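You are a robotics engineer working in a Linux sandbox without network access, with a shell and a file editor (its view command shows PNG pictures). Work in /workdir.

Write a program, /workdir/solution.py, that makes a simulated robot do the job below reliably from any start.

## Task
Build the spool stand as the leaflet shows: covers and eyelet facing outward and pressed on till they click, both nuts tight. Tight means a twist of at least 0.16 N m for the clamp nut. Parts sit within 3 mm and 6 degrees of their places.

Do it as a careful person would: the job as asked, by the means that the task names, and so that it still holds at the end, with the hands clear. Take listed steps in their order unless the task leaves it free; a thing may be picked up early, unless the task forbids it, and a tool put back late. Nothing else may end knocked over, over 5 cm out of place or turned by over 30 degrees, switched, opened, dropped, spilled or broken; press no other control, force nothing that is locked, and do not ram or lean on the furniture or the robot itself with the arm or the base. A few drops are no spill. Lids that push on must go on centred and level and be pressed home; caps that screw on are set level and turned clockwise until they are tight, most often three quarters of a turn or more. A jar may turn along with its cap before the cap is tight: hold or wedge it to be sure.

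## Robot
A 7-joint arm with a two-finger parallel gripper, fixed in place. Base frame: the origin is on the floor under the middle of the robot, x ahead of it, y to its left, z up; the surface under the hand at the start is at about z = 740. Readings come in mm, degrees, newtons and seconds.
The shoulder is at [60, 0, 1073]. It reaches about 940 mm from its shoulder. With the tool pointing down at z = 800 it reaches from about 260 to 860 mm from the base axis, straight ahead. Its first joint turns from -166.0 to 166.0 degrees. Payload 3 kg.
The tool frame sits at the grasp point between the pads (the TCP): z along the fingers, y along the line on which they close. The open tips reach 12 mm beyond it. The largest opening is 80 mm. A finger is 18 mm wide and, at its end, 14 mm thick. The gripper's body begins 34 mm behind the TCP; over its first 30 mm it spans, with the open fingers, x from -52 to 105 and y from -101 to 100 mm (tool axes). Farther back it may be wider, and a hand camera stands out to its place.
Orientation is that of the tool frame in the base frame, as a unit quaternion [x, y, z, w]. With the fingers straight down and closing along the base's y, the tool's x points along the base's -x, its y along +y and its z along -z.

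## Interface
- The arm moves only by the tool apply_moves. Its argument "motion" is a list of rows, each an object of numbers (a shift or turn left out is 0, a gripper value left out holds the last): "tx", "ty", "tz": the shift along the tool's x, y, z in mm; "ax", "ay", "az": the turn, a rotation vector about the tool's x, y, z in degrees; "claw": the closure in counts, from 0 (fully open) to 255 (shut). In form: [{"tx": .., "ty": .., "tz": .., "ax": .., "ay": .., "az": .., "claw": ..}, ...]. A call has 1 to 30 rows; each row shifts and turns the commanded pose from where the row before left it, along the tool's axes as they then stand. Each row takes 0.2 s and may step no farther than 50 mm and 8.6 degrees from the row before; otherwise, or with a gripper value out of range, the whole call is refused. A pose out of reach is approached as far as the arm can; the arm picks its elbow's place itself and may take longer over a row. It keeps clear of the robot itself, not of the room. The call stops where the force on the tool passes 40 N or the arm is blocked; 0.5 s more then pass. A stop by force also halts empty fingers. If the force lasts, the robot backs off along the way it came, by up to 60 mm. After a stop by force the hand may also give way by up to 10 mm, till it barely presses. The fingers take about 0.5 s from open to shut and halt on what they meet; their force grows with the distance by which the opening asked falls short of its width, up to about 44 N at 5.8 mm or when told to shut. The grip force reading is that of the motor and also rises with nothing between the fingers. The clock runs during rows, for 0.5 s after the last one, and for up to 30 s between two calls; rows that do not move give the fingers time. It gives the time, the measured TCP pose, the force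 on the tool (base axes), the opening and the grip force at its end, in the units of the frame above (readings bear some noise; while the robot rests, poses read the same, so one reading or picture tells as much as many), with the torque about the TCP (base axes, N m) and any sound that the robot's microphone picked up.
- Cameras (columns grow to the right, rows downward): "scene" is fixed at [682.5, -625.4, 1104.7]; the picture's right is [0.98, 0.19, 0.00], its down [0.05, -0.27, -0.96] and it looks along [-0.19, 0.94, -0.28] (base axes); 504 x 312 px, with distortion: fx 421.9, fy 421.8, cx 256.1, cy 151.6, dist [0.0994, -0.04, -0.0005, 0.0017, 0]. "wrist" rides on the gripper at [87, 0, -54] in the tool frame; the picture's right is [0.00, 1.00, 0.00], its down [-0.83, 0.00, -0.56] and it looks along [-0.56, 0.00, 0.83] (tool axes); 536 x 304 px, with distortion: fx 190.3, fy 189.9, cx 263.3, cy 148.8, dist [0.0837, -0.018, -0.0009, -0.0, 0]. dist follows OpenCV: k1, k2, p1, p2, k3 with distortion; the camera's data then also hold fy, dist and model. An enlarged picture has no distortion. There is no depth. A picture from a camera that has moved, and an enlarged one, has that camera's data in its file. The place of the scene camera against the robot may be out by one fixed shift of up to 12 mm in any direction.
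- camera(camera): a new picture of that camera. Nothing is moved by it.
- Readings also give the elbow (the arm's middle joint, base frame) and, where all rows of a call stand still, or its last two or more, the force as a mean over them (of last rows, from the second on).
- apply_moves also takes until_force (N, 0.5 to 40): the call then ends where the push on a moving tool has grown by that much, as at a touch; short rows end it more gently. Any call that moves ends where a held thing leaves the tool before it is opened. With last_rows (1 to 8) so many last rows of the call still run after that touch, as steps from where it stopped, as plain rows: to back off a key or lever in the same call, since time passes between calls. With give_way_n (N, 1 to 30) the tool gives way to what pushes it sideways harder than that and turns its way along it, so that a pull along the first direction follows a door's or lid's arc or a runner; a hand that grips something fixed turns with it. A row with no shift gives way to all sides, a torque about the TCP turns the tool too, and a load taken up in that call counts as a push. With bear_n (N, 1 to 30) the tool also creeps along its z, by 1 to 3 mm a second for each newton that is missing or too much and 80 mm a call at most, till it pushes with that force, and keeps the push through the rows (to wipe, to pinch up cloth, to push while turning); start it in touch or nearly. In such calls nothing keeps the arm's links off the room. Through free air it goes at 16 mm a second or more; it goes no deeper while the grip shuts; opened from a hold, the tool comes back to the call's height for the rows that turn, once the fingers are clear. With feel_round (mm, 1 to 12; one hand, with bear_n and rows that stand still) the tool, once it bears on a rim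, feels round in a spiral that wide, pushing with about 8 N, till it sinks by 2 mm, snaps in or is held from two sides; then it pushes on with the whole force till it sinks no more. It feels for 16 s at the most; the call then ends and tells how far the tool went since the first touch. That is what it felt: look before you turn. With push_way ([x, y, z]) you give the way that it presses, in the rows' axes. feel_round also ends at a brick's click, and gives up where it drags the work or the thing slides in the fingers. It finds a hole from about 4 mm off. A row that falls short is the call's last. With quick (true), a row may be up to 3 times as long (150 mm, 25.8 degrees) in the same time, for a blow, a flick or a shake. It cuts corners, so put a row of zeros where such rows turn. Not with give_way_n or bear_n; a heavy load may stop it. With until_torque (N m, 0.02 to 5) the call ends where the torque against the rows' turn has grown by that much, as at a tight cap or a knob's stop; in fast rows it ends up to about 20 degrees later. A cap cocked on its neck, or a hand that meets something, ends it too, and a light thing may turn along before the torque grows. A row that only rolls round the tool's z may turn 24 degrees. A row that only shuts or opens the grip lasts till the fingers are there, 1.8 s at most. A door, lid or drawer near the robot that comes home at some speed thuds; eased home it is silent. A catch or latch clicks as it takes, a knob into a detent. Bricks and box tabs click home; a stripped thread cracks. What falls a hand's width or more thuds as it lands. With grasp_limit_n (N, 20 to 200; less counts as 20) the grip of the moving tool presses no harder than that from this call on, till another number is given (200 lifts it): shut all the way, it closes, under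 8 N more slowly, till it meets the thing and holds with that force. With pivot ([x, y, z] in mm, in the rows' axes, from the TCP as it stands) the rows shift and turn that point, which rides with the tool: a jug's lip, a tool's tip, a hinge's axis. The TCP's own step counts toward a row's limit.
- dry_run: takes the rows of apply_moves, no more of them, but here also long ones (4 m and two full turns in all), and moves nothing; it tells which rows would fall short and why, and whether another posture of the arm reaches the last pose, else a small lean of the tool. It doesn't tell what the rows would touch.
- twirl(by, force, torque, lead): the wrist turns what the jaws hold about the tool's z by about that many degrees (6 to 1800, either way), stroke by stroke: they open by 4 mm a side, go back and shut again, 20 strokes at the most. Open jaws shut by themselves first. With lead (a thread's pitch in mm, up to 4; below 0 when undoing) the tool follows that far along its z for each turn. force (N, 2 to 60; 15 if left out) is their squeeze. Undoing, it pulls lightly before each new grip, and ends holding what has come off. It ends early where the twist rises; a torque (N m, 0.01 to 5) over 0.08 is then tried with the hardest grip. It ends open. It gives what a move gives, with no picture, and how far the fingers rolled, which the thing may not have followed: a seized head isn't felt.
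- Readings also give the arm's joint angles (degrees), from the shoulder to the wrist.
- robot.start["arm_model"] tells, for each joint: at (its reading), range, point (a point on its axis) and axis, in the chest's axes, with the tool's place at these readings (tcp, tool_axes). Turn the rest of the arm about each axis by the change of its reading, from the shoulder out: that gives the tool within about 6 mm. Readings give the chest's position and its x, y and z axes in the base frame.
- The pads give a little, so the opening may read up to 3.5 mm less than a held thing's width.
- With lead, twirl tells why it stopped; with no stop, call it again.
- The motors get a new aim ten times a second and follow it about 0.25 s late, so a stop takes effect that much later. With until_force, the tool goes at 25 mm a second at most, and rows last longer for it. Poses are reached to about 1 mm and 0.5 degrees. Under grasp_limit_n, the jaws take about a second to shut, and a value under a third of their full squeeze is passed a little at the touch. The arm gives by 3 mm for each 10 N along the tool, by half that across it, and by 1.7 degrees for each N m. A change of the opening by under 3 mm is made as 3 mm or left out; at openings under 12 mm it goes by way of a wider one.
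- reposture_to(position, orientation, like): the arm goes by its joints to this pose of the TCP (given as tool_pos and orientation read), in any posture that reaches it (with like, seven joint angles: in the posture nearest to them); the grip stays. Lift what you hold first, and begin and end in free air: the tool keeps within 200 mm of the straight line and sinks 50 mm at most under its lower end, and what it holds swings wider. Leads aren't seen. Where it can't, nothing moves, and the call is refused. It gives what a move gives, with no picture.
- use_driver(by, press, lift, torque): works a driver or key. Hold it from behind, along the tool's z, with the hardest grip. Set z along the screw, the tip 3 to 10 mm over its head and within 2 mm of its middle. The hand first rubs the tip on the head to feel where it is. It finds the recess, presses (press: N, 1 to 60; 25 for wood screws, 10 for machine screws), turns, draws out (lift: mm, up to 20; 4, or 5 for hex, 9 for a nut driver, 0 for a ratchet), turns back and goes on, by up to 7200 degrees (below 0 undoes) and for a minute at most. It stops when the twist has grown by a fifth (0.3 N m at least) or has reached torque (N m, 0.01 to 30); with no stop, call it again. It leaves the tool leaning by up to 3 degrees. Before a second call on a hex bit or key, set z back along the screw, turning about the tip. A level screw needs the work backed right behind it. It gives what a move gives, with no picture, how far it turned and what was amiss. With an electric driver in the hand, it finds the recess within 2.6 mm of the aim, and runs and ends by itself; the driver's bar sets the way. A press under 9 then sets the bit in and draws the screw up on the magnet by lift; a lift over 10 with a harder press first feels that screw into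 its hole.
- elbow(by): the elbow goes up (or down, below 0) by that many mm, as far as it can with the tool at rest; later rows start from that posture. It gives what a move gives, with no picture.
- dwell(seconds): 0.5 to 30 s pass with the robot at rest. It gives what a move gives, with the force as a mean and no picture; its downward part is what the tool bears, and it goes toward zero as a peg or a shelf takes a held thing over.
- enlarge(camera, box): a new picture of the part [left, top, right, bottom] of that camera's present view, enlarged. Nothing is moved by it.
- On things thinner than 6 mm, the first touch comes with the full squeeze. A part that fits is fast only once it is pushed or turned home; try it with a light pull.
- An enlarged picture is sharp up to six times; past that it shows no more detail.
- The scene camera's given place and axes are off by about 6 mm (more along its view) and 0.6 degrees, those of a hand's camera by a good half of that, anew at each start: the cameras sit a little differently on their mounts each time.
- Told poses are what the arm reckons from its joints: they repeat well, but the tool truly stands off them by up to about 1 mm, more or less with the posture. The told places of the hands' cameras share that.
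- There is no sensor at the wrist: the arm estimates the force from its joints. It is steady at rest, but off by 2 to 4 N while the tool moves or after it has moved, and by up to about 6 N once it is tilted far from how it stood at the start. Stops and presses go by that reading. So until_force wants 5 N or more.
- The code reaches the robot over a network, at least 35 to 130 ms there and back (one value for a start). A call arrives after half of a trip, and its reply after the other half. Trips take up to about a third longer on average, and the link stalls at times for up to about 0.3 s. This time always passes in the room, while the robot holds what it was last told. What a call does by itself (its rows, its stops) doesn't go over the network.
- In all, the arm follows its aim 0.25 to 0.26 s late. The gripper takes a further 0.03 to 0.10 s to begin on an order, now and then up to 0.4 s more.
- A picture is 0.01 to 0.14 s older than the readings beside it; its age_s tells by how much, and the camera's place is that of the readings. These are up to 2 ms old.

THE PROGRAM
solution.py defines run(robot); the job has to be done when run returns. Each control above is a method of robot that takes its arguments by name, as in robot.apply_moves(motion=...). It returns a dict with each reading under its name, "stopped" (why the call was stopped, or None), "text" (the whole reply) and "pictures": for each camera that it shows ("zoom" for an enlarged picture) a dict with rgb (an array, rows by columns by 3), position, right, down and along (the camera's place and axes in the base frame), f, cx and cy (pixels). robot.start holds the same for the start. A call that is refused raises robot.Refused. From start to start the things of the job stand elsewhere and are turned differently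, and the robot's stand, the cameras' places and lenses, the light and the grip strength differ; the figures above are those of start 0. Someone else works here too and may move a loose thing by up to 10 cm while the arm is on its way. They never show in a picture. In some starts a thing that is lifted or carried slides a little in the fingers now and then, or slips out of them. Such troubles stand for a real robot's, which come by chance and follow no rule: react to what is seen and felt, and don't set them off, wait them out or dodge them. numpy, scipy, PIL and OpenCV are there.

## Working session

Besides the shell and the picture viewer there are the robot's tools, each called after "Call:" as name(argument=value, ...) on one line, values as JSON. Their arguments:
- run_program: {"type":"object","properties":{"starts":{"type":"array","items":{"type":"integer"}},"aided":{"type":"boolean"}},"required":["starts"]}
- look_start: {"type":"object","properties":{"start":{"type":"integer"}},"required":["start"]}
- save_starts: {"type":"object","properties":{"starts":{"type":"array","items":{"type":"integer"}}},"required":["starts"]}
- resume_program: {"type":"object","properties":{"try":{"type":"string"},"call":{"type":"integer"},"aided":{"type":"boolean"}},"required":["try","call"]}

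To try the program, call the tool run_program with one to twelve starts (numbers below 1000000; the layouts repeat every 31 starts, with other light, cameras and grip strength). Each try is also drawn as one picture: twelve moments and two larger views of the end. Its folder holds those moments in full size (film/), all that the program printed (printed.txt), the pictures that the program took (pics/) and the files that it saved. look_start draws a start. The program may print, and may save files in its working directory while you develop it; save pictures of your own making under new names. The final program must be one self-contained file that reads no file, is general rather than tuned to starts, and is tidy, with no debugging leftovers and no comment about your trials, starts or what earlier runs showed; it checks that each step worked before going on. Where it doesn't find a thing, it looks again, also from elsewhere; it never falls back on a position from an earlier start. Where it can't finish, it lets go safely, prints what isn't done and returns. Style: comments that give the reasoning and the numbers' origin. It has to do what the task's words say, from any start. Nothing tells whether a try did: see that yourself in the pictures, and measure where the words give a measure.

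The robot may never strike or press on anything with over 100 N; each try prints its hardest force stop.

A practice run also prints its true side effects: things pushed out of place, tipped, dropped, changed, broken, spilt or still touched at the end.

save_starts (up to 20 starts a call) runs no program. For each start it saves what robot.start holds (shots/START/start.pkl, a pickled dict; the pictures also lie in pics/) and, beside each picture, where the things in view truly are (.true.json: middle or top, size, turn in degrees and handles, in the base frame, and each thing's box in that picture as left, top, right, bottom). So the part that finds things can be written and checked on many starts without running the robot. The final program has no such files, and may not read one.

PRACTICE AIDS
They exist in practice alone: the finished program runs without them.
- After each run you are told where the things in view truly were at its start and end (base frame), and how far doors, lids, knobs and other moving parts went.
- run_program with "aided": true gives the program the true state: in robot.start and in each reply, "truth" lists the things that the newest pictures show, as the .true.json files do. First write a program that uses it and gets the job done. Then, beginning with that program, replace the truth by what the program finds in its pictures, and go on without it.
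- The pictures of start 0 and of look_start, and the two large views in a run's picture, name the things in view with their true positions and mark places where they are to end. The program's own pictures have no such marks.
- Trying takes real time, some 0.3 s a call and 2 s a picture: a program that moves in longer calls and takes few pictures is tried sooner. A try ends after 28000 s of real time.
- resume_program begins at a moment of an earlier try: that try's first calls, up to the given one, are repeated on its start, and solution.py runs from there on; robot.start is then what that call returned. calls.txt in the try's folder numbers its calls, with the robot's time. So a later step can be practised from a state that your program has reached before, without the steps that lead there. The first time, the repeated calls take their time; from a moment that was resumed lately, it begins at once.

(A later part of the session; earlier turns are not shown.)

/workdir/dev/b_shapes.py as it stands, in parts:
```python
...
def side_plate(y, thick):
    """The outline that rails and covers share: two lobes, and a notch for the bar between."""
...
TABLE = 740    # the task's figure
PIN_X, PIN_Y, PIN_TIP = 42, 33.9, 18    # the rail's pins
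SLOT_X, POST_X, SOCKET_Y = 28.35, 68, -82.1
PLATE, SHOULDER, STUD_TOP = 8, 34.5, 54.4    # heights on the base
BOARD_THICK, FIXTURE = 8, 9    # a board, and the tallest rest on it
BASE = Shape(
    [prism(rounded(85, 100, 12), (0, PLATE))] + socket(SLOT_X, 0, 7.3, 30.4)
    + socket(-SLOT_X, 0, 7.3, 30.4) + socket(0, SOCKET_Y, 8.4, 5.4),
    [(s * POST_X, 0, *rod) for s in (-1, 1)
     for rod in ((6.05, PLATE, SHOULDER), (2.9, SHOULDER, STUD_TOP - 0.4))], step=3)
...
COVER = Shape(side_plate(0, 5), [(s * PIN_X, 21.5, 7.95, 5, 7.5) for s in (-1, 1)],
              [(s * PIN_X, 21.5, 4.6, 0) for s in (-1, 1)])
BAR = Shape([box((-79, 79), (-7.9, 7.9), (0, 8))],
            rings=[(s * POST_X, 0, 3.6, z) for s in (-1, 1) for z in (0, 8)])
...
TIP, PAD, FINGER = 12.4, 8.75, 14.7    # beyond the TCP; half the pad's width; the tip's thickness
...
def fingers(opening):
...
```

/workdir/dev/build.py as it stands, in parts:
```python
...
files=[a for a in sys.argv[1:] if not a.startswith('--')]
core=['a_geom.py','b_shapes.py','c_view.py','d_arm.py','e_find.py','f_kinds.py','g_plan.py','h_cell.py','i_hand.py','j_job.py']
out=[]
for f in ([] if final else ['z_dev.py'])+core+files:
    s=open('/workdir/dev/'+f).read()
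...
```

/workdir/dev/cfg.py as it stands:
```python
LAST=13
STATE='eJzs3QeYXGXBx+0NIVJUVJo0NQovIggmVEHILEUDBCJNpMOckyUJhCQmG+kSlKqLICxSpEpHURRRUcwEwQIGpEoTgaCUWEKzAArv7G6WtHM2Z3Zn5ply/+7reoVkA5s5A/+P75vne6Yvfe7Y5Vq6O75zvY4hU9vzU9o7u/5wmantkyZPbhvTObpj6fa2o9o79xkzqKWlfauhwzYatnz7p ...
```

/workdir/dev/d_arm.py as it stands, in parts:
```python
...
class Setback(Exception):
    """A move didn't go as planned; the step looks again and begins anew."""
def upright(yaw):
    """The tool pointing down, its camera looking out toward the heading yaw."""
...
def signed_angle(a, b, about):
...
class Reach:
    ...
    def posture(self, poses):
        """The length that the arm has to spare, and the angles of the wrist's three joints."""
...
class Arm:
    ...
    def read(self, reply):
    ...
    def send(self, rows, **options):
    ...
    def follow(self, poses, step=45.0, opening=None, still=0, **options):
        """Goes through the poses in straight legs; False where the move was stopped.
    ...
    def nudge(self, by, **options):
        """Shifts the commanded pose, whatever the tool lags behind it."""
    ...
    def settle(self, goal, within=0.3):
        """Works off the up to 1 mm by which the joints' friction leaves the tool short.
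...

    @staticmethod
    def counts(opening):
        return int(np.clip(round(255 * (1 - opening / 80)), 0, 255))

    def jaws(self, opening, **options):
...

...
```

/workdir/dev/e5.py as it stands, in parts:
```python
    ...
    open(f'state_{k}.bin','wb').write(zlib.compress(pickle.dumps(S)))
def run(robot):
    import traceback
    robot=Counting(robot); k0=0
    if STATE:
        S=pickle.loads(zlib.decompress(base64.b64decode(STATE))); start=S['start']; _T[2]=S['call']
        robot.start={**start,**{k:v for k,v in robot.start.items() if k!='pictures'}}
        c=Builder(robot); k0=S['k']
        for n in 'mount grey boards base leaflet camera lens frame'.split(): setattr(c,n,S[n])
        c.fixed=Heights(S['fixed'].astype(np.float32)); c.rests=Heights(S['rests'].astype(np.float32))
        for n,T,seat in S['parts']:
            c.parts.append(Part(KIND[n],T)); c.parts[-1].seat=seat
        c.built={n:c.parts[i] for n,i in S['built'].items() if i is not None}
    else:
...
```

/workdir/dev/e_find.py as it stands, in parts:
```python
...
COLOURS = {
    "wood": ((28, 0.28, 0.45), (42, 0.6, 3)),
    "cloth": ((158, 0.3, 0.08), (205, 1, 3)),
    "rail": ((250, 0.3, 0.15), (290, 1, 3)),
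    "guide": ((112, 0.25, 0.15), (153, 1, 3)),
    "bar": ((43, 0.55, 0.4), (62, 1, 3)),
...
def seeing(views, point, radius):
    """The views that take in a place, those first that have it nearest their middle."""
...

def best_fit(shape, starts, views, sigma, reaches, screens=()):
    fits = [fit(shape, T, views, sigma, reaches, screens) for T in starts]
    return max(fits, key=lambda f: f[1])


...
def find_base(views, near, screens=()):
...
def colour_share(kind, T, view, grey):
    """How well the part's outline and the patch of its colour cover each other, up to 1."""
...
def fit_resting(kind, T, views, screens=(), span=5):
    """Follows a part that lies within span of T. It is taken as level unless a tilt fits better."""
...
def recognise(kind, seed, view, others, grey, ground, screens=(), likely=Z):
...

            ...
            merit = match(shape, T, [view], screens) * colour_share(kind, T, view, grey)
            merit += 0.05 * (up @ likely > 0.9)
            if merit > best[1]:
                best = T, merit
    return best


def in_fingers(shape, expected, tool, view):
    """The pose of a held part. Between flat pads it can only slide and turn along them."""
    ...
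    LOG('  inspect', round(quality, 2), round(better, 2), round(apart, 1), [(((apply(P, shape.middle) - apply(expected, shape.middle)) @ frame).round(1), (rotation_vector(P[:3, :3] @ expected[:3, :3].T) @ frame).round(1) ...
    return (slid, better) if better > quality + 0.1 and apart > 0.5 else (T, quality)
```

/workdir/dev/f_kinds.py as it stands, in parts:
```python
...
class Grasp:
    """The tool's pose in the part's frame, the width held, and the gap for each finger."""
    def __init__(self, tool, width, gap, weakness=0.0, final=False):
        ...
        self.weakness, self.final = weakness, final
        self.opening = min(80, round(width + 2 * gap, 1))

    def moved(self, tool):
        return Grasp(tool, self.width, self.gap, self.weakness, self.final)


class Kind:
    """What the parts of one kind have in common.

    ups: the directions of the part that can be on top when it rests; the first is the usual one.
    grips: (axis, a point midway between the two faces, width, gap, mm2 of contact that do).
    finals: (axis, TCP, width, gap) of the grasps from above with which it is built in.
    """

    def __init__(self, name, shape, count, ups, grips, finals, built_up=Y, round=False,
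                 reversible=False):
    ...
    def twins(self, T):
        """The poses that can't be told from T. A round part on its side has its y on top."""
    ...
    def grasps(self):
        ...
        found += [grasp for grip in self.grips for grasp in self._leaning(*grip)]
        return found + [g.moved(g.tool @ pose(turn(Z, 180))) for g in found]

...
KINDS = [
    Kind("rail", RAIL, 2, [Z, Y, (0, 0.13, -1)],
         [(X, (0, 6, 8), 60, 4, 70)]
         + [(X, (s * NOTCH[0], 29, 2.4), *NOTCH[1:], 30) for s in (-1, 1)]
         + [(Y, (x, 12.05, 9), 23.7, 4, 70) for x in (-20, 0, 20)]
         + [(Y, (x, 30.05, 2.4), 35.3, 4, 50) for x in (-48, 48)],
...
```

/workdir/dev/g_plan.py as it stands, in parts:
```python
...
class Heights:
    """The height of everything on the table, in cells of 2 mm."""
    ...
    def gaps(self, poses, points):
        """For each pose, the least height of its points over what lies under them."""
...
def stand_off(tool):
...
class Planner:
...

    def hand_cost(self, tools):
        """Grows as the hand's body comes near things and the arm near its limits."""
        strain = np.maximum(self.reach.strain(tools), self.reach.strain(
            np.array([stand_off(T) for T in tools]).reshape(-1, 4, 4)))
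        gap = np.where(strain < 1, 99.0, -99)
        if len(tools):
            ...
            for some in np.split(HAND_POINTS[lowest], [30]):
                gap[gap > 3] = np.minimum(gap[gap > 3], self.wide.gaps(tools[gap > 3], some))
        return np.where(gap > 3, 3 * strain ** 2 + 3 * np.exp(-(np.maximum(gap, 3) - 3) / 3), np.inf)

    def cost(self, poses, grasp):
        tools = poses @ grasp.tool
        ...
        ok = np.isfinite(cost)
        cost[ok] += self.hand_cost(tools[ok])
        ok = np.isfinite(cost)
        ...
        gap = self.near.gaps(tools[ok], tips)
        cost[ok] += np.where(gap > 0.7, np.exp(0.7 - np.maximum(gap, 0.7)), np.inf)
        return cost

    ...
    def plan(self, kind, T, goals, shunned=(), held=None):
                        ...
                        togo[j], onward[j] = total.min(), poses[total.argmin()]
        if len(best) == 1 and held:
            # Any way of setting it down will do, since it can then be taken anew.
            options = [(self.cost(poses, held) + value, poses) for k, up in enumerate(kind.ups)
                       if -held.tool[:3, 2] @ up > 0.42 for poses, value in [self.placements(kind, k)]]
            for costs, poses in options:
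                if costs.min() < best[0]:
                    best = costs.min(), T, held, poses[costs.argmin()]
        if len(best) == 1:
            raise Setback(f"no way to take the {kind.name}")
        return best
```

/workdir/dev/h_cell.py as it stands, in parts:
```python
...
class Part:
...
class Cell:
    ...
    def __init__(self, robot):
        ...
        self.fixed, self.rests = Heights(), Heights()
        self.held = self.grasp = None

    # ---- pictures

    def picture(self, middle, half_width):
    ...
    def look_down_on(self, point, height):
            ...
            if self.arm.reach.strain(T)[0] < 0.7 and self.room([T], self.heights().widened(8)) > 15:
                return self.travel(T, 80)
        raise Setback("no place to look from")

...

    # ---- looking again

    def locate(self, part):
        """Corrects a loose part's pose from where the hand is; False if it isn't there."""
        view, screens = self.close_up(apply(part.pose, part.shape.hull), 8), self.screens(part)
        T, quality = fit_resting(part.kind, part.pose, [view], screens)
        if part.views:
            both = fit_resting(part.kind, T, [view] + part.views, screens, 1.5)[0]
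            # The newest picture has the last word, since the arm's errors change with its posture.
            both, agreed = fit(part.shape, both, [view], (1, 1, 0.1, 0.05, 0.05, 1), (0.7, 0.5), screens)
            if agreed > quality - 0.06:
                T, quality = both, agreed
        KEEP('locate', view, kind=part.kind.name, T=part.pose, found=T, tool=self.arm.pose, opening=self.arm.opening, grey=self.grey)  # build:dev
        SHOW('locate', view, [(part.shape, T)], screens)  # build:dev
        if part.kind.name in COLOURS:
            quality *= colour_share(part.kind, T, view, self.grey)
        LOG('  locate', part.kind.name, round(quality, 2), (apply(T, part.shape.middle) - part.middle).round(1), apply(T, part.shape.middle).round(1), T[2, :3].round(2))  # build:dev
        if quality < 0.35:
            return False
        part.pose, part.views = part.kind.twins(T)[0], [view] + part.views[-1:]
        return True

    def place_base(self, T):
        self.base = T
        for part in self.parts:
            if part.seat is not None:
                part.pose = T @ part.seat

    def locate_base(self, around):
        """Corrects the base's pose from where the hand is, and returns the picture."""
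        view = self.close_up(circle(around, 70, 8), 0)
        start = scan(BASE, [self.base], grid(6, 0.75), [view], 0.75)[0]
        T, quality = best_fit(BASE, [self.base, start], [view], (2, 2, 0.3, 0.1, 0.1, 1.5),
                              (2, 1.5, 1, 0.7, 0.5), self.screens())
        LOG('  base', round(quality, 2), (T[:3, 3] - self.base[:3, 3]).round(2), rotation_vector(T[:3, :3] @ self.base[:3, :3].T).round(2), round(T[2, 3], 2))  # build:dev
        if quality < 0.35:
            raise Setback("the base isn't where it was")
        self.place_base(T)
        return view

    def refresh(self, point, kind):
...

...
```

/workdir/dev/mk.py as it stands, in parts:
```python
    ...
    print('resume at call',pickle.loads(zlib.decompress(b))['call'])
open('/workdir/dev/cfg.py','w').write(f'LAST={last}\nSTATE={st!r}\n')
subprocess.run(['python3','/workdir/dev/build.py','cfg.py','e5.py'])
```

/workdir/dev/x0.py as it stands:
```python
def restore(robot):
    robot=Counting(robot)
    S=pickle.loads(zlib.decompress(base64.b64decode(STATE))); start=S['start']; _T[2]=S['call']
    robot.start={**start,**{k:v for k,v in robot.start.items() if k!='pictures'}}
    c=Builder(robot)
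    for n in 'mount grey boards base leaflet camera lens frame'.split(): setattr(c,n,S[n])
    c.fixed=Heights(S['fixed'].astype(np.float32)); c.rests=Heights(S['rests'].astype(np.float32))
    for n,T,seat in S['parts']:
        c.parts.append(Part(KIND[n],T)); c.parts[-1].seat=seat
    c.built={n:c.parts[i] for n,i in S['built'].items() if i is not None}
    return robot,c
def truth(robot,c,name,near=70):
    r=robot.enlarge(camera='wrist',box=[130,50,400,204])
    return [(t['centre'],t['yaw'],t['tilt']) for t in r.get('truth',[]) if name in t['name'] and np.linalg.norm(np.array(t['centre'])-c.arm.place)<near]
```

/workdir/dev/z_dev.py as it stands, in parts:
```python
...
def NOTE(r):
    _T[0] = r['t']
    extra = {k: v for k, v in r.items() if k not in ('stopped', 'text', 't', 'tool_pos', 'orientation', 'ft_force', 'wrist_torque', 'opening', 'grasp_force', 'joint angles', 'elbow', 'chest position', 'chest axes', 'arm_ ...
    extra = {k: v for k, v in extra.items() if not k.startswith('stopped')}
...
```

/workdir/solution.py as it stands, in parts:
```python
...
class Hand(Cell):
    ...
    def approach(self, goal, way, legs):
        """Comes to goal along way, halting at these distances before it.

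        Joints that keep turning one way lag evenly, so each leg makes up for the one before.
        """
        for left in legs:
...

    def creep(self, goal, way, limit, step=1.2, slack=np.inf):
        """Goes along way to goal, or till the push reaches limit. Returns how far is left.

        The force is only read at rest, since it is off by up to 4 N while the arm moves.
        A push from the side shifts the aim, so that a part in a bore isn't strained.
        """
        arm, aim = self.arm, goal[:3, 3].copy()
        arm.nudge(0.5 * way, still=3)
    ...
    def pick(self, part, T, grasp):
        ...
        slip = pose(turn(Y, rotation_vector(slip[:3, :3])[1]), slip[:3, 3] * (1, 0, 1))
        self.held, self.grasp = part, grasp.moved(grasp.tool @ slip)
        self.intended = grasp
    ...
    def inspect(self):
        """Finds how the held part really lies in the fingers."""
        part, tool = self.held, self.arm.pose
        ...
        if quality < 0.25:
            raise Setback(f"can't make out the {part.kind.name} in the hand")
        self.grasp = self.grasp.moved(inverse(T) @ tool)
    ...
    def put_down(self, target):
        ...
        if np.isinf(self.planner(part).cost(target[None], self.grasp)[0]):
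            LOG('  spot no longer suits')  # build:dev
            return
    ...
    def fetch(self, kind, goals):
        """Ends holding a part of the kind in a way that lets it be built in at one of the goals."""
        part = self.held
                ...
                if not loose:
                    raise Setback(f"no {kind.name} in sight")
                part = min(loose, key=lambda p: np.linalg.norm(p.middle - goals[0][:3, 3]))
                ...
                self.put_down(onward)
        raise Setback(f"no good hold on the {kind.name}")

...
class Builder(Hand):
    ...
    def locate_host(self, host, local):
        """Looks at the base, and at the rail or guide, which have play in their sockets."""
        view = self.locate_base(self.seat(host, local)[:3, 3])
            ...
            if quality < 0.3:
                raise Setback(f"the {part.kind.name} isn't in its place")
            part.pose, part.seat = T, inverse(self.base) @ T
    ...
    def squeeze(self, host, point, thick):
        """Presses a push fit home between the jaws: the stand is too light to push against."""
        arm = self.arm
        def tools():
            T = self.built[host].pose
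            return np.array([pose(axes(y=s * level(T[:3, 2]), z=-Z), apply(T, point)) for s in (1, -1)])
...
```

```bash
cd /workdir/dev; python3 - <<'EOF'
import re
def sub(f,a,b,n=1):
    s=open(f).read(); assert s.count(a)>=1,(f,a); open(f,'w').write(s.replace(a,b) if n==0 else s.replace(a,b,n))

# ---- shapes: the holes that show on a cover's back
sub('b_shapes.py','''BAR = Shape(''','''COVER_HOLES = Shape(side_plate(0, 5), rings=[(s * PIN_X, 21.5, 4.6, 0) for s in (-1, 1)], step=1,
                    skip=lambda p: np.hypot(abs(p[:, 0]) - PIN_X, p[:, 1] - 21.5) > 5)
BAR = Shape(''')
sub('b_shapes.py','PLATE, SHOULDER, STUD_TOP = 8, 34.5, 54.4','PLATE, SHOULDER, STUD_TOP = 8, 34.3, 54.4')
sub('e_find.py','''            merit += 0.05 * (up @ likely > 0.9)
''','''            merit += 0.05 * (up @ likely > 0.9)
            # White domes on white hardly show, so a cover is on its face only if its holes do.
            if shape is COVER and up[2] < 0:
                merit *= min(1, 0.4 + match(COVER_HOLES, T, [view], screens))
''')
sub('e_find.py','better > quality + 0.1 and apart > 0.5','better > quality + 0.1 and apart > (0.5 if quality < 0.7 else 1)')

# ---- planner
sub('g_plan.py','''    def hand_cost(self, tools):
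        """Grows as the hand's body comes near things and the arm near its limits."""
''','''    def hand_cost(self, tools, margin=3.0):
        """Grows as the hand's body comes near things and the arm near its limits."""
''')
sub('g_plan.py','gap = np.where(strain < 1, 99.0, -99)','gap = np.where(strain < 1.3 - 0.1 * margin, 99.0, -99)')
sub('g_plan.py','''                gap[gap > 3] = np.minimum(gap[gap > 3], self.wide.gaps(tools[gap > 3], some))
        return np.where(gap > 3, 3 * strain ** 2 + 3 * np.exp(-(np.maximum(gap, 3) - 3) / 3), np.inf)

    def cost(self, poses, grasp):''','''                ok = gap > margin
                gap[ok] = np.minimum(gap[ok], self.wide.gaps(tools[ok], some))
        return np.where(gap > margin, 3 * strain ** 2 + 3 * np.exp(1 - np.maximum(gap, 0) / 3), np.inf)

    def cost(self, poses, grasp, margin=3.0):
        """The same for a grasp on a part at each of the poses, the fingers included."""''')
sub('g_plan.py','cost[ok] += self.hand_cost(tools[ok])','cost[ok] += self.hand_cost(tools[ok], margin)')
sub('g_plan.py','np.where(gap > 0.7, np.exp(0.7 - np.maximum(gap, 0.7)), np.inf)','np.where(gap > 0.4 * margin - 0.5, np.exp(0.7 - np.maximum(gap, -1)), np.inf)')
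s=open('g_plan.py').read()
i=s.index('        if len(best) == 1 and held:')
s=s[:i]+'''        if len(best) == 1 and held:
            return np.inf, T, held, self.any_spot(kind, held)
        if len(best) == 1:
            raise Setback(f"no way to take the {kind.name}")
        return best

    def any_spot(self, kind, held):
        """The easiest way to set a held part down, whatever is to come of it."""
        for margin in (3, 1, -1):
            spots = [self.placements(kind, k) for k, up in enumerate(kind.ups)
                     if -held.tool[:3, 2] @ up > 0.42]
            costs = [self.cost(poses, held, margin) + value for poses, value in spots]
            if spots and np.isfinite(np.concatenate(costs)).any():
                return np.vstack([poses for poses, _ in spots])[np.concatenate(costs).argmin()]
        raise Setback(f"no place to set the {kind.name} down")
'''
open('g_plan.py','w').write(s)

# ---- cell
sub('h_cell.py','''        self.held = self.grasp = None

''','''        self.held = self.grasp = None
        self.last_seen = {}

''')
sub('h_cell.py','return self.travel(T, 80)\n        raise Setback("no place to look from")','return self.travel(T, None if self.held else 80)\n        raise Setback("no place to look from")')
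s=open('h_cell.py').read()
i=s.index('    # ---- looking again')
s=s[:i]+'''    # ---- looking again

    def locate(self, part, span=5):
        """Corrects a loose part's pose from where the hand is; False if it isn't within span."""
        view = self.close_up(apply(part.pose, part.shape.hull), span + 3)
        screens = self.screens(part)
        T, quality = fit_resting(part.kind, part.pose, [view], screens, span)
        if part.views and span <= 5:
            both = fit_resting(part.kind, T, [view] + part.views, screens, 1.5)[0]
            # The newest picture has the last word, since the arm's errors change with its posture.
            both, agreed = fit(part.shape, both, [view], (1, 1, 0.1, 0.05, 0.05, 1), (0.7, 0.5), screens)
            if agreed > quality - 0.06:
                T, quality = both, agreed
        KEEP('locate', view, kind=part.kind.name, T=part.pose, found=T, tool=self.arm.pose, opening=self.arm.opening, grey=self.grey)  # build:dev
        SHOW('locate', view, [(part.shape, T)], screens)  # build:dev
        if part.kind.name in COLOURS:
            quality *= colour_share(part.kind, T, view, self.grey)
        LOG('  locate', part.kind.name, span, round(quality, 2), (apply(T, part.shape.middle) - part.middle).round(1), apply(T, part.shape.middle).round(1), T[2, :3].round(2))  # build:dev
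        if quality < (0.4 if span <= 5 else 0.55):
            return False
        part.pose, part.views = part.kind.twins(T)[0], [view] + part.views[-1:] * (span <= 5)
        return True

    def forget(self, part):
        """Strikes off a part that isn't where it was taken to be; the search for it starts there."""
        self.parts.remove(part)
        self.last_seen[part.kind] = part.middle
        if part is self.held:
            self.held = self.grasp = None

    def place_base(self, T):
        self.base = T
        for part in self.parts:
            if part.seat is not None:
                part.pose = T @ part.seat

    def locate_base(self, around):
        """Corrects the base's pose from where the hand is, and returns the picture."""
        view = self.close_up(circle(around, 70, 8), 0)
        flat = pose(turn(Z, heading(self.base[:, 0])), (*self.base[:2, 3], TABLE))
        start = scan(BASE, [flat], grid(6, 0.75), [view], 0.75)[0]
        T, quality = best_fit(BASE, [flat, start], [view], (2, 2, 0.3, 0.1, 0.1, 1.5),
                              (2, 1.5, 1, 0.7, 0.5), self.screens())
        LOG('  base', round(quality, 2), (T[:3, 3] - self.base[:3, 3]).round(2), rotation_vector(T[:3, :3] @ self.base[:3, :3].T).round(2), round(T[2, 3], 2))  # build:dev
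        if quality < 0.4:
            SHOW('nobase', view, [(BASE, T)], self.screens())  # build:dev
            self.find_base_again()
            raise Setback("the base wasn't where it had been")
        self.place_base(T)
        return view

    def find_base_again(self):
        self.move([shifted(self.arm.pose, 40 * Z)])
        self.look_down_on(self.base[:3, 3], 230)
        views = self.overview(tiles=False)
        T, quality = find_base(views, self.base[:3, 3])
        LOG('  base again', round(quality, 2), T[:3, 3].round(), heading(T[:, 0]))  # build:dev
        if quality > 0.25:
            self.place_base(T if T[:3, 0] @ self.base[:3, 0] > 0 else T @ pose(turn(Z, 180)))

    def search(self, kind):
        """Looks over the table, first where it was last seen, till a loose part of a kind shows."""
        point = self.last_seen.get(kind, self.base[:3, 3])
        places = [point] + sorted((T[:3, 3] for T in self.boards + [self.base]),
                                  key=lambda p: np.linalg.norm(p - point))
        places += [point + far * turn(Z, a) @ level(point)
                   for far, count in ((90, 3), (240, 6)) for a in range(0, 360, 360 // count)]
        earlier = []
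        for place in places:
            try:
                self.look_down_on(place, 190)
            except Setback:
                continue
            fresh = self.overview()
            for part in list(self.parts):
                if part.seat is None and part is not self.held and self.is_gone(part, fresh):
                    LOG('  gone', part.kind.name)  # build:dev
                    self.forget(part)
            for each in KINDS:
                self.find_parts(each, fresh, earlier)
            earlier += fresh[:1]
            if sum(p.kind is kind for p in self.parts) == kind.count:
                return

    def is_gone(self, part, views):
        """Whether one of the pictures gives a clear sight of the part's place, and it is empty."""
        for view in seeing(views, part.middle, 0):
            edges = view.visible_edges(part.shape, part.pose, self.screens(part))[0]
            if (view.inside(view.project(apply(part.pose, part.shape.hull))).all()
                    and len(edges) > 0.3 * len(part.shape.points)
                    and view.scale(part.middle) * part.shape.radius > 12):
                return colour_share(part.kind, part.pose, view, self.grey) < 0.3
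        return False
'''
open('h_cell.py','w').write(s)
EOF
cat > i_hand.py <<'EOF'
from h_cell import *  # build:drop


# ---------------------------------------------------------------- picking up and setting down

GIVE = 0.4    # mm by which the arm gives for each newton, measured by pressing on a board


class Hand(Cell):
    """Takes parts, carries them and sets them down, and gets out again when that goes wrong."""

    def __init__(self, robot):
        super().__init__(robot)
        self.way_out = []    # the poses that lead out of the tight place the fingers are in
        self.push = 0

    def planner(self, part=None):
        return Planner(self.arm.reach, self.heights(part), self.rests, self.boards)

    # ---- careful moves

    def approach(self, goal, way, legs):
        """Comes to goal along way, halting at these distances before it.

        Joints that keep turning one way lag evenly, so each leg makes up for the one before.
        """
        self.way_out = [self.arm.pose] + self.way_out
        for left in legs:
            self.move([shifted(goal, -left * way)], step=4, until_force=9)

    def creep(self, goal, way, limit, step=1.2, slack=np.inf):
        """Goes along way to goal, or till the push reaches limit. Returns how far is left.

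        The force is only read at rest, since it is off by up to 4 N while the arm moves.
        A push from the side shifts the aim, so that a part in a bore isn't strained. A part
        that bears on a rim with more than slack to go is rubbed round in widening circles.
        """
        arm, aim = self.arm, goal[:3, 3].copy()
        arm.nudge(0.5 * way, still=3)
        zero, push, radii = arm.force, 0, [0.7, 1.0, 1.3, 1.7, 2.2]
        for _ in range(50):
            left = (aim - arm.place) @ way
            miss = aim - arm.place - left * way
            if left > slack and push > 2.8 and radii:
                LOG('   wiggle', round(left, 1), round(push, 1))  # build:dev
                self.rub(way, radii.pop(0), max(0, push - 3.5) * 0.25)
            elif left < 0.3 or push > limit:
                break
            else:
                arm.nudge(min(step, left + 0.3) * way + 0.3 * miss, still=3)
            self.check_hold()
            push = (zero - arm.force) @ way
            aside = arm.force - zero + push * way
            if np.linalg.norm(aside) > 1.8:
                aim += 0.07 * aside
            TRACE('   .', round((aim - arm.place) @ way, 1), miss.round(1), round(push, 1), aside.round(1))  # build:dev
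        self.carry()
        self.push = push
        return (aim - arm.place) @ way

    def rub(self, way, radius, back=0.0):
        arm = self.arm
        ring = circle((0, 0, 0), radius, 10) @ axes(x=np.cross(way, arm.pose[:3, 1]), z=way).T
        arm.follow([shifted(arm.pose, p - back * way) for p in [0 * way, *ring, ring[0], 0 * way]],
                   still=3)

    def ease(self, way):
        """Takes off all but 1 N of the push. Across the tool the arm gives half as much."""
        if self.push > 1.5:
            give = GIVE * (0.5 + 0.5 * abs(way @ self.arm.pose[:3, 2]))
            self.arm.nudge(-way * (self.push - 1) * give, still=1)
        self.carry()

    def get_out(self):
        """Goes back the way it came, giving up a leg on which something holds it."""
        for T in self.way_out:
            self.arm.follow([T], step=5, until_force=12)
        self.way_out = []
        self.carry()

    # ---- holding

    def check_hold(self):
        if self.held and not self.grasp.fits(self.arm.opening):
            raise Setback(f"the {self.held.kind.name} has slipped")

    def pick(self, part, T, grasp):
        """Takes a part as it lies at T, unless a last look shows that it needs a new plan."""
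        arm = self.arm
        self.travel(stand_off(T @ grasp.tool), min(80, grasp.opening + 14))
        before = part.pose
        if not (self.locate(part) or self.locate(part, 22)):
            return self.forget(part)
        change = apply(part.pose, part.shape.middle) - apply(before, part.shape.middle)
        if np.linalg.norm(change) > 5:
            return
        part.pose = min(part.kind.twins(part.pose),
                        key=lambda P: np.linalg.norm(rotation_vector(P[:3, :3] @ T[:3, :3].T)))
        if part.kind.round and abs(T[2, 2]) > 0.7:
            spin = signed_angle(part.pose[:3, 0], T[:3, 0], part.pose[:3, 2])
            part.pose = part.pose @ pose(turn(Z, spin))
        tool = part.pose @ grasp.tool
        part.views = []
        part.shunned.append(grasp)
        self.move([shifted(tool, -19 * tool[:3, 2])], opening=grasp.opening)
        self.approach(tool, tool[:3, 2], (15, 11, 5, 0))
        slip = inverse(tool) @ arm.pose
        arm.jaws(0)
        LOG('  grip', round(arm.opening - grasp.width, 1), arm.reply['grasp_force'], slip[:3, 3].round(2), rotation_vector(slip[:3, :3]).round(1), arm.force, arm.joints)  # build:dev
        if not grasp.fits(arm.opening):
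            arm.jaws(max(grasp.opening, arm.opening + 5))
            raise Setback(f"the fingers missed the {part.kind.name}")
        # The pads set the part square and midway between them; the rest of the error stays.
        slip = pose(turn(Y, rotation_vector(slip[:3, :3])[1]), slip[:3, 3] * (1, 0, 1))
        self.held, self.grasp = part, grasp.moved(grasp.tool @ slip)
        self.way_out = []
        part.shunned.pop()
        self.move([shifted(arm.pose, 10 * Z)], step=4)
        self.move([shifted(arm.pose, 20 * Z)], still=1)
        self.check_hold()

    def inspect(self):
        """Finds how the held part really lies in the fingers."""
        self.check_hold()
        part, tool = self.held, self.arm.pose
        view = self.close_up(apply(part.pose, part.shape.hull), 7)
        view.screens += [s for s in self.screens(part) if s[0] is not BASE and s[1][2, 3] < tool[2, 3]
                         and np.linalg.norm(s[1][:3, 3] - tool[:3, 3]) < 90]
        KEEP('inspect', view, kind=part.kind.name, T=part.pose, tool=tool, opening=self.arm.opening)  # build:dev
        T, quality = in_fingers(part.shape, part.pose, tool, view)
        SHOW('inspect', view, [(part.shape, T)])  # build:dev
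        if quality < 0.3:
            self.grasp.known = False
            raise Setback(f"can't make out the {part.kind.name} in the hand")
        self.grasp = self.grasp.moved(inverse(T) @ tool)
        self.carry()

    def let_go(self):
        """Opens just enough, waits for a round part to stop rocking, and draws the fingers back."""
        arm, opening = self.arm, self.grasp.opening
        self.carry()
        self.held = self.grasp = None
        arm.send([{"claw": arm.counts(opening)}] + [{"tz": 0}] * 5)
        back = shifted(arm.pose, -20 * arm.pose[:3, 2])
        self.way_out = [back, shifted(back, 25 * Z)]
        self.get_out()

    def put_down(self, target):
        part = self.held
        self.travel(shifted(target @ self.grasp.tool, 28 * Z))
        self.inspect()
        if np.isinf(self.planner(part).cost(target[None], self.grasp, margin=1)[0]):
            LOG('  spot no longer suits')  # build:dev
            return
        tool = target @ self.grasp.tool
        self.approach(tool, -Z, (8, 2.5))
        self.creep(shifted(tool, -4 * Z), -Z, 2, 0.9)
        self.ease(-Z)
        LOG('  put', (part.pose[:3, 3] - target[:3, 3]).round(2), rotation_vector(part.pose[:3, :3] @ target[:3, :3].T).round(1), self.arm.joints)  # build:dev
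        self.let_go()
        part.pose = shifted(target, (part.pose[:3, 3] - target[:3, 3]) * (1, 1, 0))

    def put_away(self):
        """Lowers the held part onto a board by feel, however it lies in the fingers."""
        part = self.held
        tool = self.planner(part).any_spot(part.kind, self.grasp) @ self.grasp.tool
        self.travel(shifted(tool, 28 * Z))
        self.grasp.width = self.arm.opening + 1
        self.creep(shifted(tool, -1 * Z), -Z, 2)
        self.ease(-Z)
        self.let_go()
        self.forget(part)

    def fetch(self, kind, goals):
        """Ends holding a part of the kind in a way that lets it be built in at one of the goals."""
        if self.held and not (self.held.kind is kind and self.grasp.known):
            self.put_away()
        part = self.held
        for _ in range(12):
            if part not in self.parts:
                if kind in self.last_seen or not self.loose(kind):
                    self.search(kind)
                    self.last_seen.pop(kind, None)
                if not self.loose(kind):
                    raise Setback(f"no {kind.name} in sight")
                part = min(self.loose(kind), key=lambda p: np.linalg.norm(p.middle - goals[0][:3, 3])
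                           + 500 * len(p.shunned))
            cost, T, grasp, onward = self.planner(part).plan(kind, part.pose, goals, part.shunned,
                                                             self.grasp)
            LOG(' plan', kind.name, round(cost, 1), 'w', grasp.width, 'tcp', grasp.tool[:3, 3].round(1), 'z', grasp.tool[:3, 2].round(2), 'cam', (T @ grasp.tool)[2, 0].round(2), 'to', None if onward is None else (onward[:3, 3].round(), onward[2, :3].round()))  # build:dev
            if not self.held:
                self.pick(part, T, grasp)
            if self.held and onward is None:
                return part
            if self.held:
                self.put_down(onward)
        raise Setback(f"no good hold on the {kind.name}")

    def loose(self, kind):
        return [p for p in self.parts if p.kind is kind and p.seat is None]

    def recover(self):
        """After a setback: notes a part that has left the fingers, and gets them clear."""
        if self.held and self.arm.opening < 2:
            self.carry()
            self.forget(self.held)
        elif self.held and not self.grasp.fits(self.arm.opening):
            self.grasp.known = False
        self.get_out()
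EOF
cat > j_job.py <<'EOF'
from i_hand import *  # build:drop


# ---------------------------------------------------------------- the leaflet's steps

class Seat:
    """A place in the stand.

    host: the seat of the part that carries it, or None on the base. local: the part's pose there.
    way, depth: the direction in the part's frame along which it goes in, and how far.
    short: how far before the seat it halts under a light push. finish: what then makes it fast.
    """

    def __init__(self, kind, host, local, way, depth, short=0.0, finish=None):
        self.kind = next(k for k in KINDS if k.name == kind)
        self.host, self.local, self.way, self.depth = host, local, way, depth
        self.short, self.finish = short, finish
        self.part, self.done, self.misses = None, False, 0


class Builder(Hand):
    def __init__(self, robot):
        super().__init__(robot)
        sides = (1, -1)
        rails = [Seat("rail", None, pose(axes(y=Z, z=s * X), (s * 21.4, 0, PLATE)), -Y, 12)
                 for s in sides]
        # The pads are wider than a bearing and meet the rail just before it does.
        bearings = [Seat("bearing", rail, pose(p=(s * PIN_X, PIN_Y, 5.15)), -Z, 12.85, 1.5)
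                    for rail in rails for s in sides]
        # A cover is squeezed near its middle, where the rail is thick enough to back it.
        press_cover = functools.partial(self.squeeze, point=(15, 27, 9.3), thick=18.5)
        covers = [Seat("cover", rail, pose(p=(0, 12.4, 13.25)), -Z, 4.75, 1.5, press_cover)
                  for rail in rails]
        bar = Seat("bar", None, pose(p=SHOULDER * Z), -Z, STUD_TOP - SHOULDER)
        # The thread takes when a nut is 6 mm above the bar.
        nuts = [Seat("nut", None, pose(p=(s * POST_X, 0, SHOULDER + 8)), -Z, 12, 6, self.tighten)
                for s in sides]
        guide = Seat("guide", None, pose(axes(y=Z, z=-Y), (0, SOCKET_Y + 5, PLATE)), -Y, 12)
        press_eyelet = functools.partial(self.squeeze, point=(0, 48, 9.2), thick=19)
        eyelet = Seat("eyelet", guide, pose(p=(0, 45, 2.9)), -Z, 7.1, 1.5, press_eyelet)
        self.seats = rails + bearings + covers + [bar] + nuts + [guide, eyelet]

    def build(self, seats):
        """Fills the seats in the leaflet's order, going back to any that a part has left."""
        setbacks = 0
        while seat := next((s for s in seats if not s.done), None):
            try:
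                MARK(self, seat)  # build:dev
                self.fill(seat)
                setbacks = 0
            except Setback as setback:
                LOG('SETBACK', setback)  # build:dev
                self.recover()
                setbacks += 1
                if setbacks == 8:
                    raise

    def fill(self, seat):
        if seat.part is None:
            if seat.kind.name == "cover" and not self.held:
                # Once the cover has clicked on there is no getting at the bearings.
                self.confirm([s for s in self.seats if s.host is seat.host and s.done], 5)
            self.insert(seat)
        if seat.finish:
            seat.finish(seat)
        self.confirm([seat], 5 if seat.kind.name == "bearing" else 2.5)
        seat.done = True

    # ---- where things belong

    def home(self, seat, lean=0.0):
        """The part's pose in its seat, with the rail or guide that carries it leaning inward."""
        return (self.leaning(seat.host, lean) if seat.host else self.base) @ seat.local

    def leaning(self, seat, lean):
        """A rail or guide tipped inward in its socket, about the middle of its foot."""
        T = seat.part.pose
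        return turned(T, turn(-T[:3, 0], lean - np.degrees(np.arcsin(T[2, 2]))), apply(T, 5 * Y))

    def locate_host(self, seat):
        """Looks at the base, and at the rail or guide, which have play in their sockets."""
        view = self.locate_base(self.home(seat)[:3, 3])
        if seat.host:
            part = seat.host.part
            T, quality = best_fit(part.shape, [self.leaning(seat.host, a) for a in (-2.5, 0, 2.5)], [view],
                                  (0.4, 0.15, 0.7, 1.5, 0.5, 0.3), (1.5, 1, 0.7, 0.5),
                                  self.screens(part), part.pose[:3, :3])
            LOG('  host', round(quality, 2), (apply(inverse(part.pose) @ T, seat.local[:3, 3]) - seat.local[:3, 3]).round(2), rotation_vector((inverse(self.home(seat.host)) @ T)[:3, :3]).round(1))  # build:dev
            SHOW('host', view, [(part.shape, T), (BASE, self.base)], self.screens(part))  # build:dev
            KEEP('host', view, kind=part.kind.name, T=T, base=self.base, tool=self.arm.pose, opening=self.arm.opening)  # build:dev
            if quality < 0.3:
                seat.host.done = False
                raise Setback(f"the {part.kind.name} isn't in its place")
            part.pose, part.seat = T, inverse(self.base) @ T
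        return view

    def confirm(self, seats, within):
        """Looks whether these parts, all on one side, are in their seats and no farther out."""
        if self.held:
            self.put_away()
        middle = np.mean([apply(self.home(s), s.kind.shape.middle) for s in seats], axis=0)
        out = self.home(seats[0])[:3, 2] if seats[0].kind.built_up is Y else -middle
        # An end of the bar or a nut shows from any side, the others best from outside.
        asides = np.arange(-180, 180, 20) if seats[0].kind.built_up is Z else np.arange(-80, 81, 20)
        tools = np.array([pose(upright(heading(-out) + a), (*middle[:2], TABLE + 100)) for a in asides])
        swing = [np.linalg.norm(rotation_vector(T[:3, :3] @ self.arm.pose[:3, :3].T)) for T in tools]
        cost = self.planner().hand_cost(tools, 1) + np.array(swing) / 200
        self.travel(tools[(cost + (seats[0].kind.built_up is Y) * (asides / 50) ** 2).argmin()], 80)
        self.locate_host(seats[0])
        for seat in seats:
            part, shape = seat.part, seat.kind.shape
            home = seat.host.part.pose @ seat.local if seat.host else self.home(seat)
            way = home[:3, :3] @ seat.way
            view = self.close_up(apply(home, shape.hull), 10)
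            starts = [shifted(home, -out * way) for out in np.arange(0, seat.depth, 2)]
            T, quality = best_fit(shape, starts, [view], (0.5, 0.5, 0.5, 1.5, 1, 1), (1.5, 1, 0.7, 0.5),
                                  self.screens(part), home[:3, :3])
            off = np.linalg.norm(apply(T, shape.middle) - apply(home, shape.middle))
            LOG('  confirm', seat.kind.name, round(quality, 2), (apply(inverse(home) @ T, shape.middle) - shape.middle).round(1), rotation_vector((inverse(home) @ T)[:3, :3]).round(1))  # build:dev
            SHOW('confirm', view, [(shape, T)], self.screens(part))  # build:dev
            if quality < 0.4:
                self.vacate(seat)
                raise Setback(f"the {seat.kind.name} has left its seat")
            part.pose, part.seat = T, inverse(self.base) @ T
            if off > within:
                seat.done = False
                raise Setback(f"the {seat.kind.name} is {off:.0f} mm off its seat")

    def vacate(self, seat):
        for other in self.seats:
            if other.part and other.host is seat:
                self.vacate(other)
        self.forget(seat.part)
        seat.part, seat.done = None, False

    # ---- building in

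    def insert(self, seat):
        """Fetches a part, slides it in as far as it goes under a light push, and lets go."""
        arm, kind = self.arm, seat.kind
        spins = [pose(turn(Z, a)) for a in range(0, 360, 15 if kind.name == "nut" else 360)]
        goals = self.home(seat) @ np.array(spins)
        part = self.fetch(kind, goals)
        spin = spins[self.planner(part).hand_cost(goals @ self.grasp.tool, 1).argmin()]
        way = self.home(seat)[:3, :3] @ seat.way
        self.travel(shifted(self.home(seat) @ spin @ self.grasp.tool, 42 * Z - (seat.depth + 4) * way))
        self.inspect()
        if not self.grasp.final:
            raise Setback(f"the {kind.name} has slid in the fingers")
        self.locate_host(seat)
        # A rail or guide tips 2.5 degrees before its socket holds it, so the part comes at that lean.
        home = self.home(seat, 2.5)
        tool, way = home @ spin @ self.grasp.tool, home[:3, :3] @ seat.way
        self.approach(shifted(tool, -(seat.depth + 4) * way), -Z, (12, 3, 0))
        arm.settle(shifted(tool, -(seat.depth + 3) * way), 0.4)
        self.way_out.insert(0, arm.pose)
        LOG('  before', ((arm.place - tool[:3, 3]) @ tool[:3, :3]).round(2), rotation_vector(arm.pose[:3, :3] @ tool[:3, :3].T).round(2), arm.joints)  # build:dev
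        if not (self.slide_on if seat.host else self.lower_in)(seat, tool, way):
            seat.misses += 1
            # A second miss suggests that the part doesn't lie in the fingers as it seems to.
            self.grasp.known = seat.misses % 2 == 1
            raise Setback(f"the {kind.name} didn't go in")
        self.let_go()
        seat.part = part
        part.pose = shifted(self.home(seat), -seat.short * way)
        part.seat = inverse(self.base) @ part.pose

    def lower_in(self, seat, tool, way):
        """Lowers the held part into a socket or over a stud; whether it got there."""
        left = self.creep(shifted(tool, 3 * way), way, 4, slack=3 + seat.short + 2) - 3
        LOG('  left', round(left, 2), round(self.push, 1))  # build:dev
        self.ease(way)
        return left < seat.short + 2.5

    def slide_on(self, seat, tool, way):
        """Slides the held part onto a rail or into the guide; whether it got there.

        These lean away under the lightest push, so the gap is judged by eye. They are let back
        upright before the fingers open, or they would spring back and throw the part off.
        """
        height = self.held.middle[2] - TABLE - PLATE - 5
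        # The guide is the more yielding: beyond 2 N it jams the eyelet in its hole.
        limit, beyond = (2, 0.3) if seat.kind.name == "eyelet" else (3.5, 1.5)
        for radius in (0.8, 1.3, 1.8, None):
            left = self.creep(shifted(tool, beyond * way), way, limit) - beyond
            lean, gap = self.gap(seat)
            LOG('  left', round(left, 2), round(self.push, 1), 'lean', round(lean, 1), 'gap', round(gap, 1))  # build:dev
            limit = max(0.5, limit - self.push)
            if gap < seat.short + 1.5 or radius is None:
                break
            self.rub(way, radius)
        back = height * np.radians(np.clip(lean - 1, 0, 8))
        self.arm.settle(shifted(self.arm.pose, -back * way), 0.4)
        self.carry()
        LOG('  eased', np.round(self.gap(seat), 1), self.arm.force)  # build:dev
        # A bearing that is more than half on stays there, and the cover takes it home.
        return gap < (5 if seat.kind.name == "bearing" else seat.short + 1.8)

    def gap(self, seat):
        """How far the rail or guide leans inward, and how far the held part is from home on it."""
        host = seat.host.part
        view = self.close_up(np.vstack([apply(p.pose, p.shape.hull) for p in (host, self.held)]))
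        T, quality = best_fit(host.shape, [self.leaning(seat.host, a) for a in range(-2, 11, 2)], [view],
                              (0.3, 0.15, 0.4, 1.2, 0.7, 0.3), (1, 0.7, 0.5), self.screens(host),
                              host.pose[:3, :3])
        SHOW('gap', view, [(host.shape, T), (self.held.shape, self.held.pose)], self.screens(host))  # build:dev
        LOG('   gap fit', round(quality, 2))  # build:dev
        middle = apply(inverse(T @ seat.local), self.held.middle) - seat.kind.shape.middle
        return np.degrees(np.arcsin(T[2, 2])), middle[2]

    def squeeze(self, seat, point, thick):
        """Presses a push fit home between the jaws: the stand is too light to push against.

        point: the TCP in the frame of the rail or guide. thick: the two together, once home.
        """
        def tools():
            T = seat.host.part.pose
            # Where the leaflet is near, the hand has to lean away from it a little.
            return np.array([pose(turn(T[:3, 0], -lean) @ axes(y=s * level(T[:3, 2]), z=-Z), apply(T, point))
                             for lean in (0, 5, 10) for s in (1, -1)])

        arm = self.arm
        cost = self.planner().hand_cost(tools(), 1) + np.repeat((0, 5, 10), 2)
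        if np.isinf(cost).all():
            raise Setback(f"no room to press the {seat.kind.name} on")
        self.travel(shifted(tools()[cost.argmin()], 50 * Z), thick + 16)
        self.locate_host(seat)
        self.approach(tools()[cost.argmin()], -Z, (10, 0))
        clicks = arm.clicks
        for opening in (thick + 7, thick + 3.5, thick, 0):
            squeezed = arm.jaws(opening)
            LOG('  squeeze', opening, arm.opening, arm.reply['grasp_force'], arm.force, arm.clicks)  # build:dev
        for opening in (thick + 4, thick + 12):
            arm.jaws(opening)
        self.get_out()
        if squeezed < thick - 3:
            self.vacate(seat)
            raise Setback(f"the {seat.kind.name} has fallen off")
        # With no click, it must have clicked already: the catch holds it 1.4 mm farther out.
        if arm.clicks == clicks and squeezed > thick + 0.6:
            raise Setback(f"the {seat.kind.name} didn't click")

    def tighten(self, seat):
        """Screws a nut down, stroke by stroke, till the twist has risen well over 0.16 N m.

        The pads slip on the knurl at about 0.3 N m, which keeps the thread from harm. A single
        reading of the twist is off by about 0.06 N m, so only means of several are trusted.
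        """
        arm = self.arm
        # The tips stay 4.5 mm over the bar, and so clear the cover's slope as they come round.
        place = self.home(seat)[:3, 3] + (TIP + 4.5) * Z
        tools = np.array([pose(upright(-yaw), place) for yaw in range(0, 360, 5)])
        rolls = arm.reach.posture(tools)[3]
        tools = tools[np.argsort(rolls)]
        free = ndimage.label(np.isfinite(self.planner(seat.part).hand_cost(tools, 1)))[0]
        if not free.any():
            raise Setback("no room to turn the nut")
        arc = tools[free == np.bincount(free)[1:].argmax() + 1]
        arc = arc[1:-1] if len(arc) > 8 else arc
        stroke = 5 * (len(arc) - 1)
        self.travel(shifted(arc[0], 25 * Z), 30)
        self.locate_base(place)
        start = pose(arc[0][:3, :3], self.home(seat)[:3, 3] + (TIP + 4.5) * Z)
        self.approach(start, -Z, (8, 0))
        idle = []
        for _ in range(int(9 * 360 / stroke) + 1):
            arm.settle(start, 0.5)
            if not 19 < arm.jaws(0) < 26:
                arm.jaws(32)
                self.vacate(seat)
                raise Setback("the nut isn't on its stud")
            # Its own sideways pull has centred the fingers on the nut.
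            start[:2, 3] += 0.5 * (arm.place - start[:3, 3])[:2]
            turned_by, twist = 0, []
            while turned_by < stroke - 40 and len(twist) < 5:
                by = 8 if twist else min(75, stroke - 40 - turned_by)
                reading = arm.roll(by, lead=1)
                turned_by += by
                zero = np.median(idle) if len(idle) > 3 else 0.04
                twist = twist + [reading] if np.mean(twist + [reading]) > zero + 0.13 else []
                idle += [reading] * (not twist)
            while 0 < len(twist) < 5:
                twist.append(arm.roll(8))
                turned_by += 8
            LOG('  stroke', turned_by, round(zero, 2), np.round(twist, 2), np.round(idle[-4:], 2), arm.force, arm.place, arm.joints)  # build:dev
            arm.jaws(30)
            if twist and np.mean(twist) > zero + 0.17:
                return self.get_out()
            arm.roll(-turned_by)
        raise Setback("the nut doesn't come tight")
EOF
python3 - <<'EOF'
def sub(f,a,b):
    s=open(f).read(); assert s.count(a)>=1,(f,a); open(f,'w').write(s.replace(a,b,1))
import os; os.chdir('/workdir/dev')
sub('e_find.py','''def best_fit(shape, starts, views, sigma, reaches, screens=()):
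    fits = [fit(shape, T, views, sigma, reaches, screens) for T in starts]''','''def best_fit(shape, starts, views, sigma, reaches, screens=(), frame=np.eye(3)):
    fits = [fit(shape, T, views, sigma, reaches, screens, frame) for T in starts]''')
sub('f_kinds.py','''        self.opening = min(80, round(width + 2 * gap, 1))

    def moved(self, tool):
        return Grasp(tool, self.width, self.gap, self.weakness, self.final)
''','''        self.opening = min(80, round(width + 2 * gap, 1))
        self.intended, self.known = tool, True

    def fits(self, opening):
        """The pads give by up to 3.5 mm."""
        return -4 < opening - self.width < 2

    def slid(self, tool):
        """This grasp as it has turned out. Beyond 2.5 mm or 7 degrees the pads would be in the way."""
        off = inverse(self.intended) @ tool
        near = np.linalg.norm(off[:3, 3]) < 2.5 and np.linalg.norm(rotation_vector(off[:3, :3])) < 7
        grasp = Grasp(tool, self.width, self.gap, self.weakness, self.final and near)
        grasp.intended = self.intended
        return grasp
''')
sub('f_kinds.py','[g.moved(g.tool @ pose(turn(Z, 180))) for g in found]','''[Grasp(g.tool @ pose(turn(Z, 180)), g.width, g.gap, g.weakness, g.final)
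                        for g in found]''')
s=open('i_hand.py').read().replace('grasp.moved(','grasp.slid('); open('i_hand.py','w').write(s)
sub('d_arm.py','''    @staticmethod
    def counts''','''    def roll(self, by, lead=0.0):
        """Turns about the tool's z, following a thread's pitch. Returns the twist against it."""
        n = int(np.ceil(abs(by) / 20))
        rows = [{"az": float(by / n)} for _ in range(n)]
        rows[0]["tz"] = float(lead * by / 360)
        if not self.send(rows + [{"tz": 0}] * 2):
            raise Setback(self.reply["stopped"])
        return -self.torque @ self.pose[:3, 2]

    @staticmethod
    def counts''')
s=open('z_dev.py').read()
s+='''
def TRACE(*a):
    try:
        with open('trace.txt', 'a') as f: f.write(f'{_T[0]:.0f} #{_T[2]} ' + ' '.join(str(x) for x in a) + '\\n')
    except OSError: pass
class Enough(Exception): pass
_START = [None]
def MARK(c, seat):
    k = c.seats.index(seat)
    if not c.held and not c.way_out:
        c.arm.send([{'tz': 0}])
        idx = {id(p): i for i, p in enumerate(c.parts)}
        S = dict(start=_START[0], mount=c.mount, grey=c.grey, boards=c.boards, base=c.base, leaflet=c.leaflet, parts=[(p.kind.name, p.pose, p.seat) for p in c.parts],
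                 seats=[(idx.get(id(s.part)), s.done) for s in c.seats], last_seen={k.name: v for k, v in c.last_seen.items()}, fixed=c.fixed.z.astype(np.float16), rests=c.rests.z.astype(np.float16), camera=c.camera, lens=c.lens, frame=c.frame, call=_T[2])
        open(f'state_{_T[2]}.bin', 'wb').write(zlib.compress(pickle.dumps(S)))
    LOG('STEP', k, seat.kind.name, round(time.time() - _T[1]))
    if k >= LAST: raise Enough
'''
open('z_dev.py','w').write(s)
open('x0.py','w').write('''def restore(robot):
    robot=Counting(robot); KIND={k.name:k for k in KINDS}
    if not STATE:
        start={k:v for k,v in robot.start.items() if k not in ('pictures','truth')}
        start['pictures']={'wrist':{**robot.start['pictures']['wrist'],'rgb':robot.start['pictures']['wrist']['rgb']*0}}
        _START[0]=start
        return robot,Builder(robot)
    S=pickle.loads(zlib.decompress(base64.b64decode(STATE))); start=_START[0]=S['start']; _T[2]=S['call']
    robot.start={**start,**{k:v for k,v in robot.start.items() if k!='pictures'}}
    c=Builder(robot)
    for n in 'mount grey boards base leaflet camera lens frame'.split(): setattr(c,n,S[n])
    c.fixed=Heights(S['fixed'].astype(np.float32)); c.rests=Heights(S['rests'].astype(np.float32))
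    for n,T,seat in S['parts']:
        c.parts.append(Part(KIND[n],T)); c.parts[-1].seat=seat
    if 'built' in S: S['seats']=[(i,True) for i in S['built'].values()]
    for s,(i,done) in zip(c.seats,S['seats']): s.part,s.done=None if i is None else c.parts[i],done
    c.last_seen={KIND[k]:v for k,v in S.get('last_seen',{}).items()}
    return robot,c
def truth(robot,c,name,near=70):
    r=robot.enlarge(camera='wrist',box=[130,50,400,204])
    return [(t['centre'],t['yaw'],t['tilt']) for t in r.get('truth',[]) if name in t['name'] and np.linalg.norm(np.array(t['centre'])-c.arm.place)<near]
''')
open('e5.py','w').write('''def run(robot):
    import traceback
    robot,c=restore(robot)
    try:
        if not STATE: c.survey()
        c.build(c.seats)
        c.travel(shifted(c.arm.pose,60*Z))
        LOG('DONE',round(time.time()-_T[1])); print('done')
    except Enough: pass
    except Exception as e:
        LOG(traceback.format_exc()[-700:]); print('failed',repr(e),[s.done for s in c.seats].index(False))
''')
sub('mk.py',"'cfg.py','e5.py'","'cfg.py','x0.py','e5.py'")
EOF
python3 mk.py 13 022_start0 9; python3 -m pyflakes ../solution.py 2>&1 | head
```

```text
resume at call 694
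python3.13: No module named pyflakes
```

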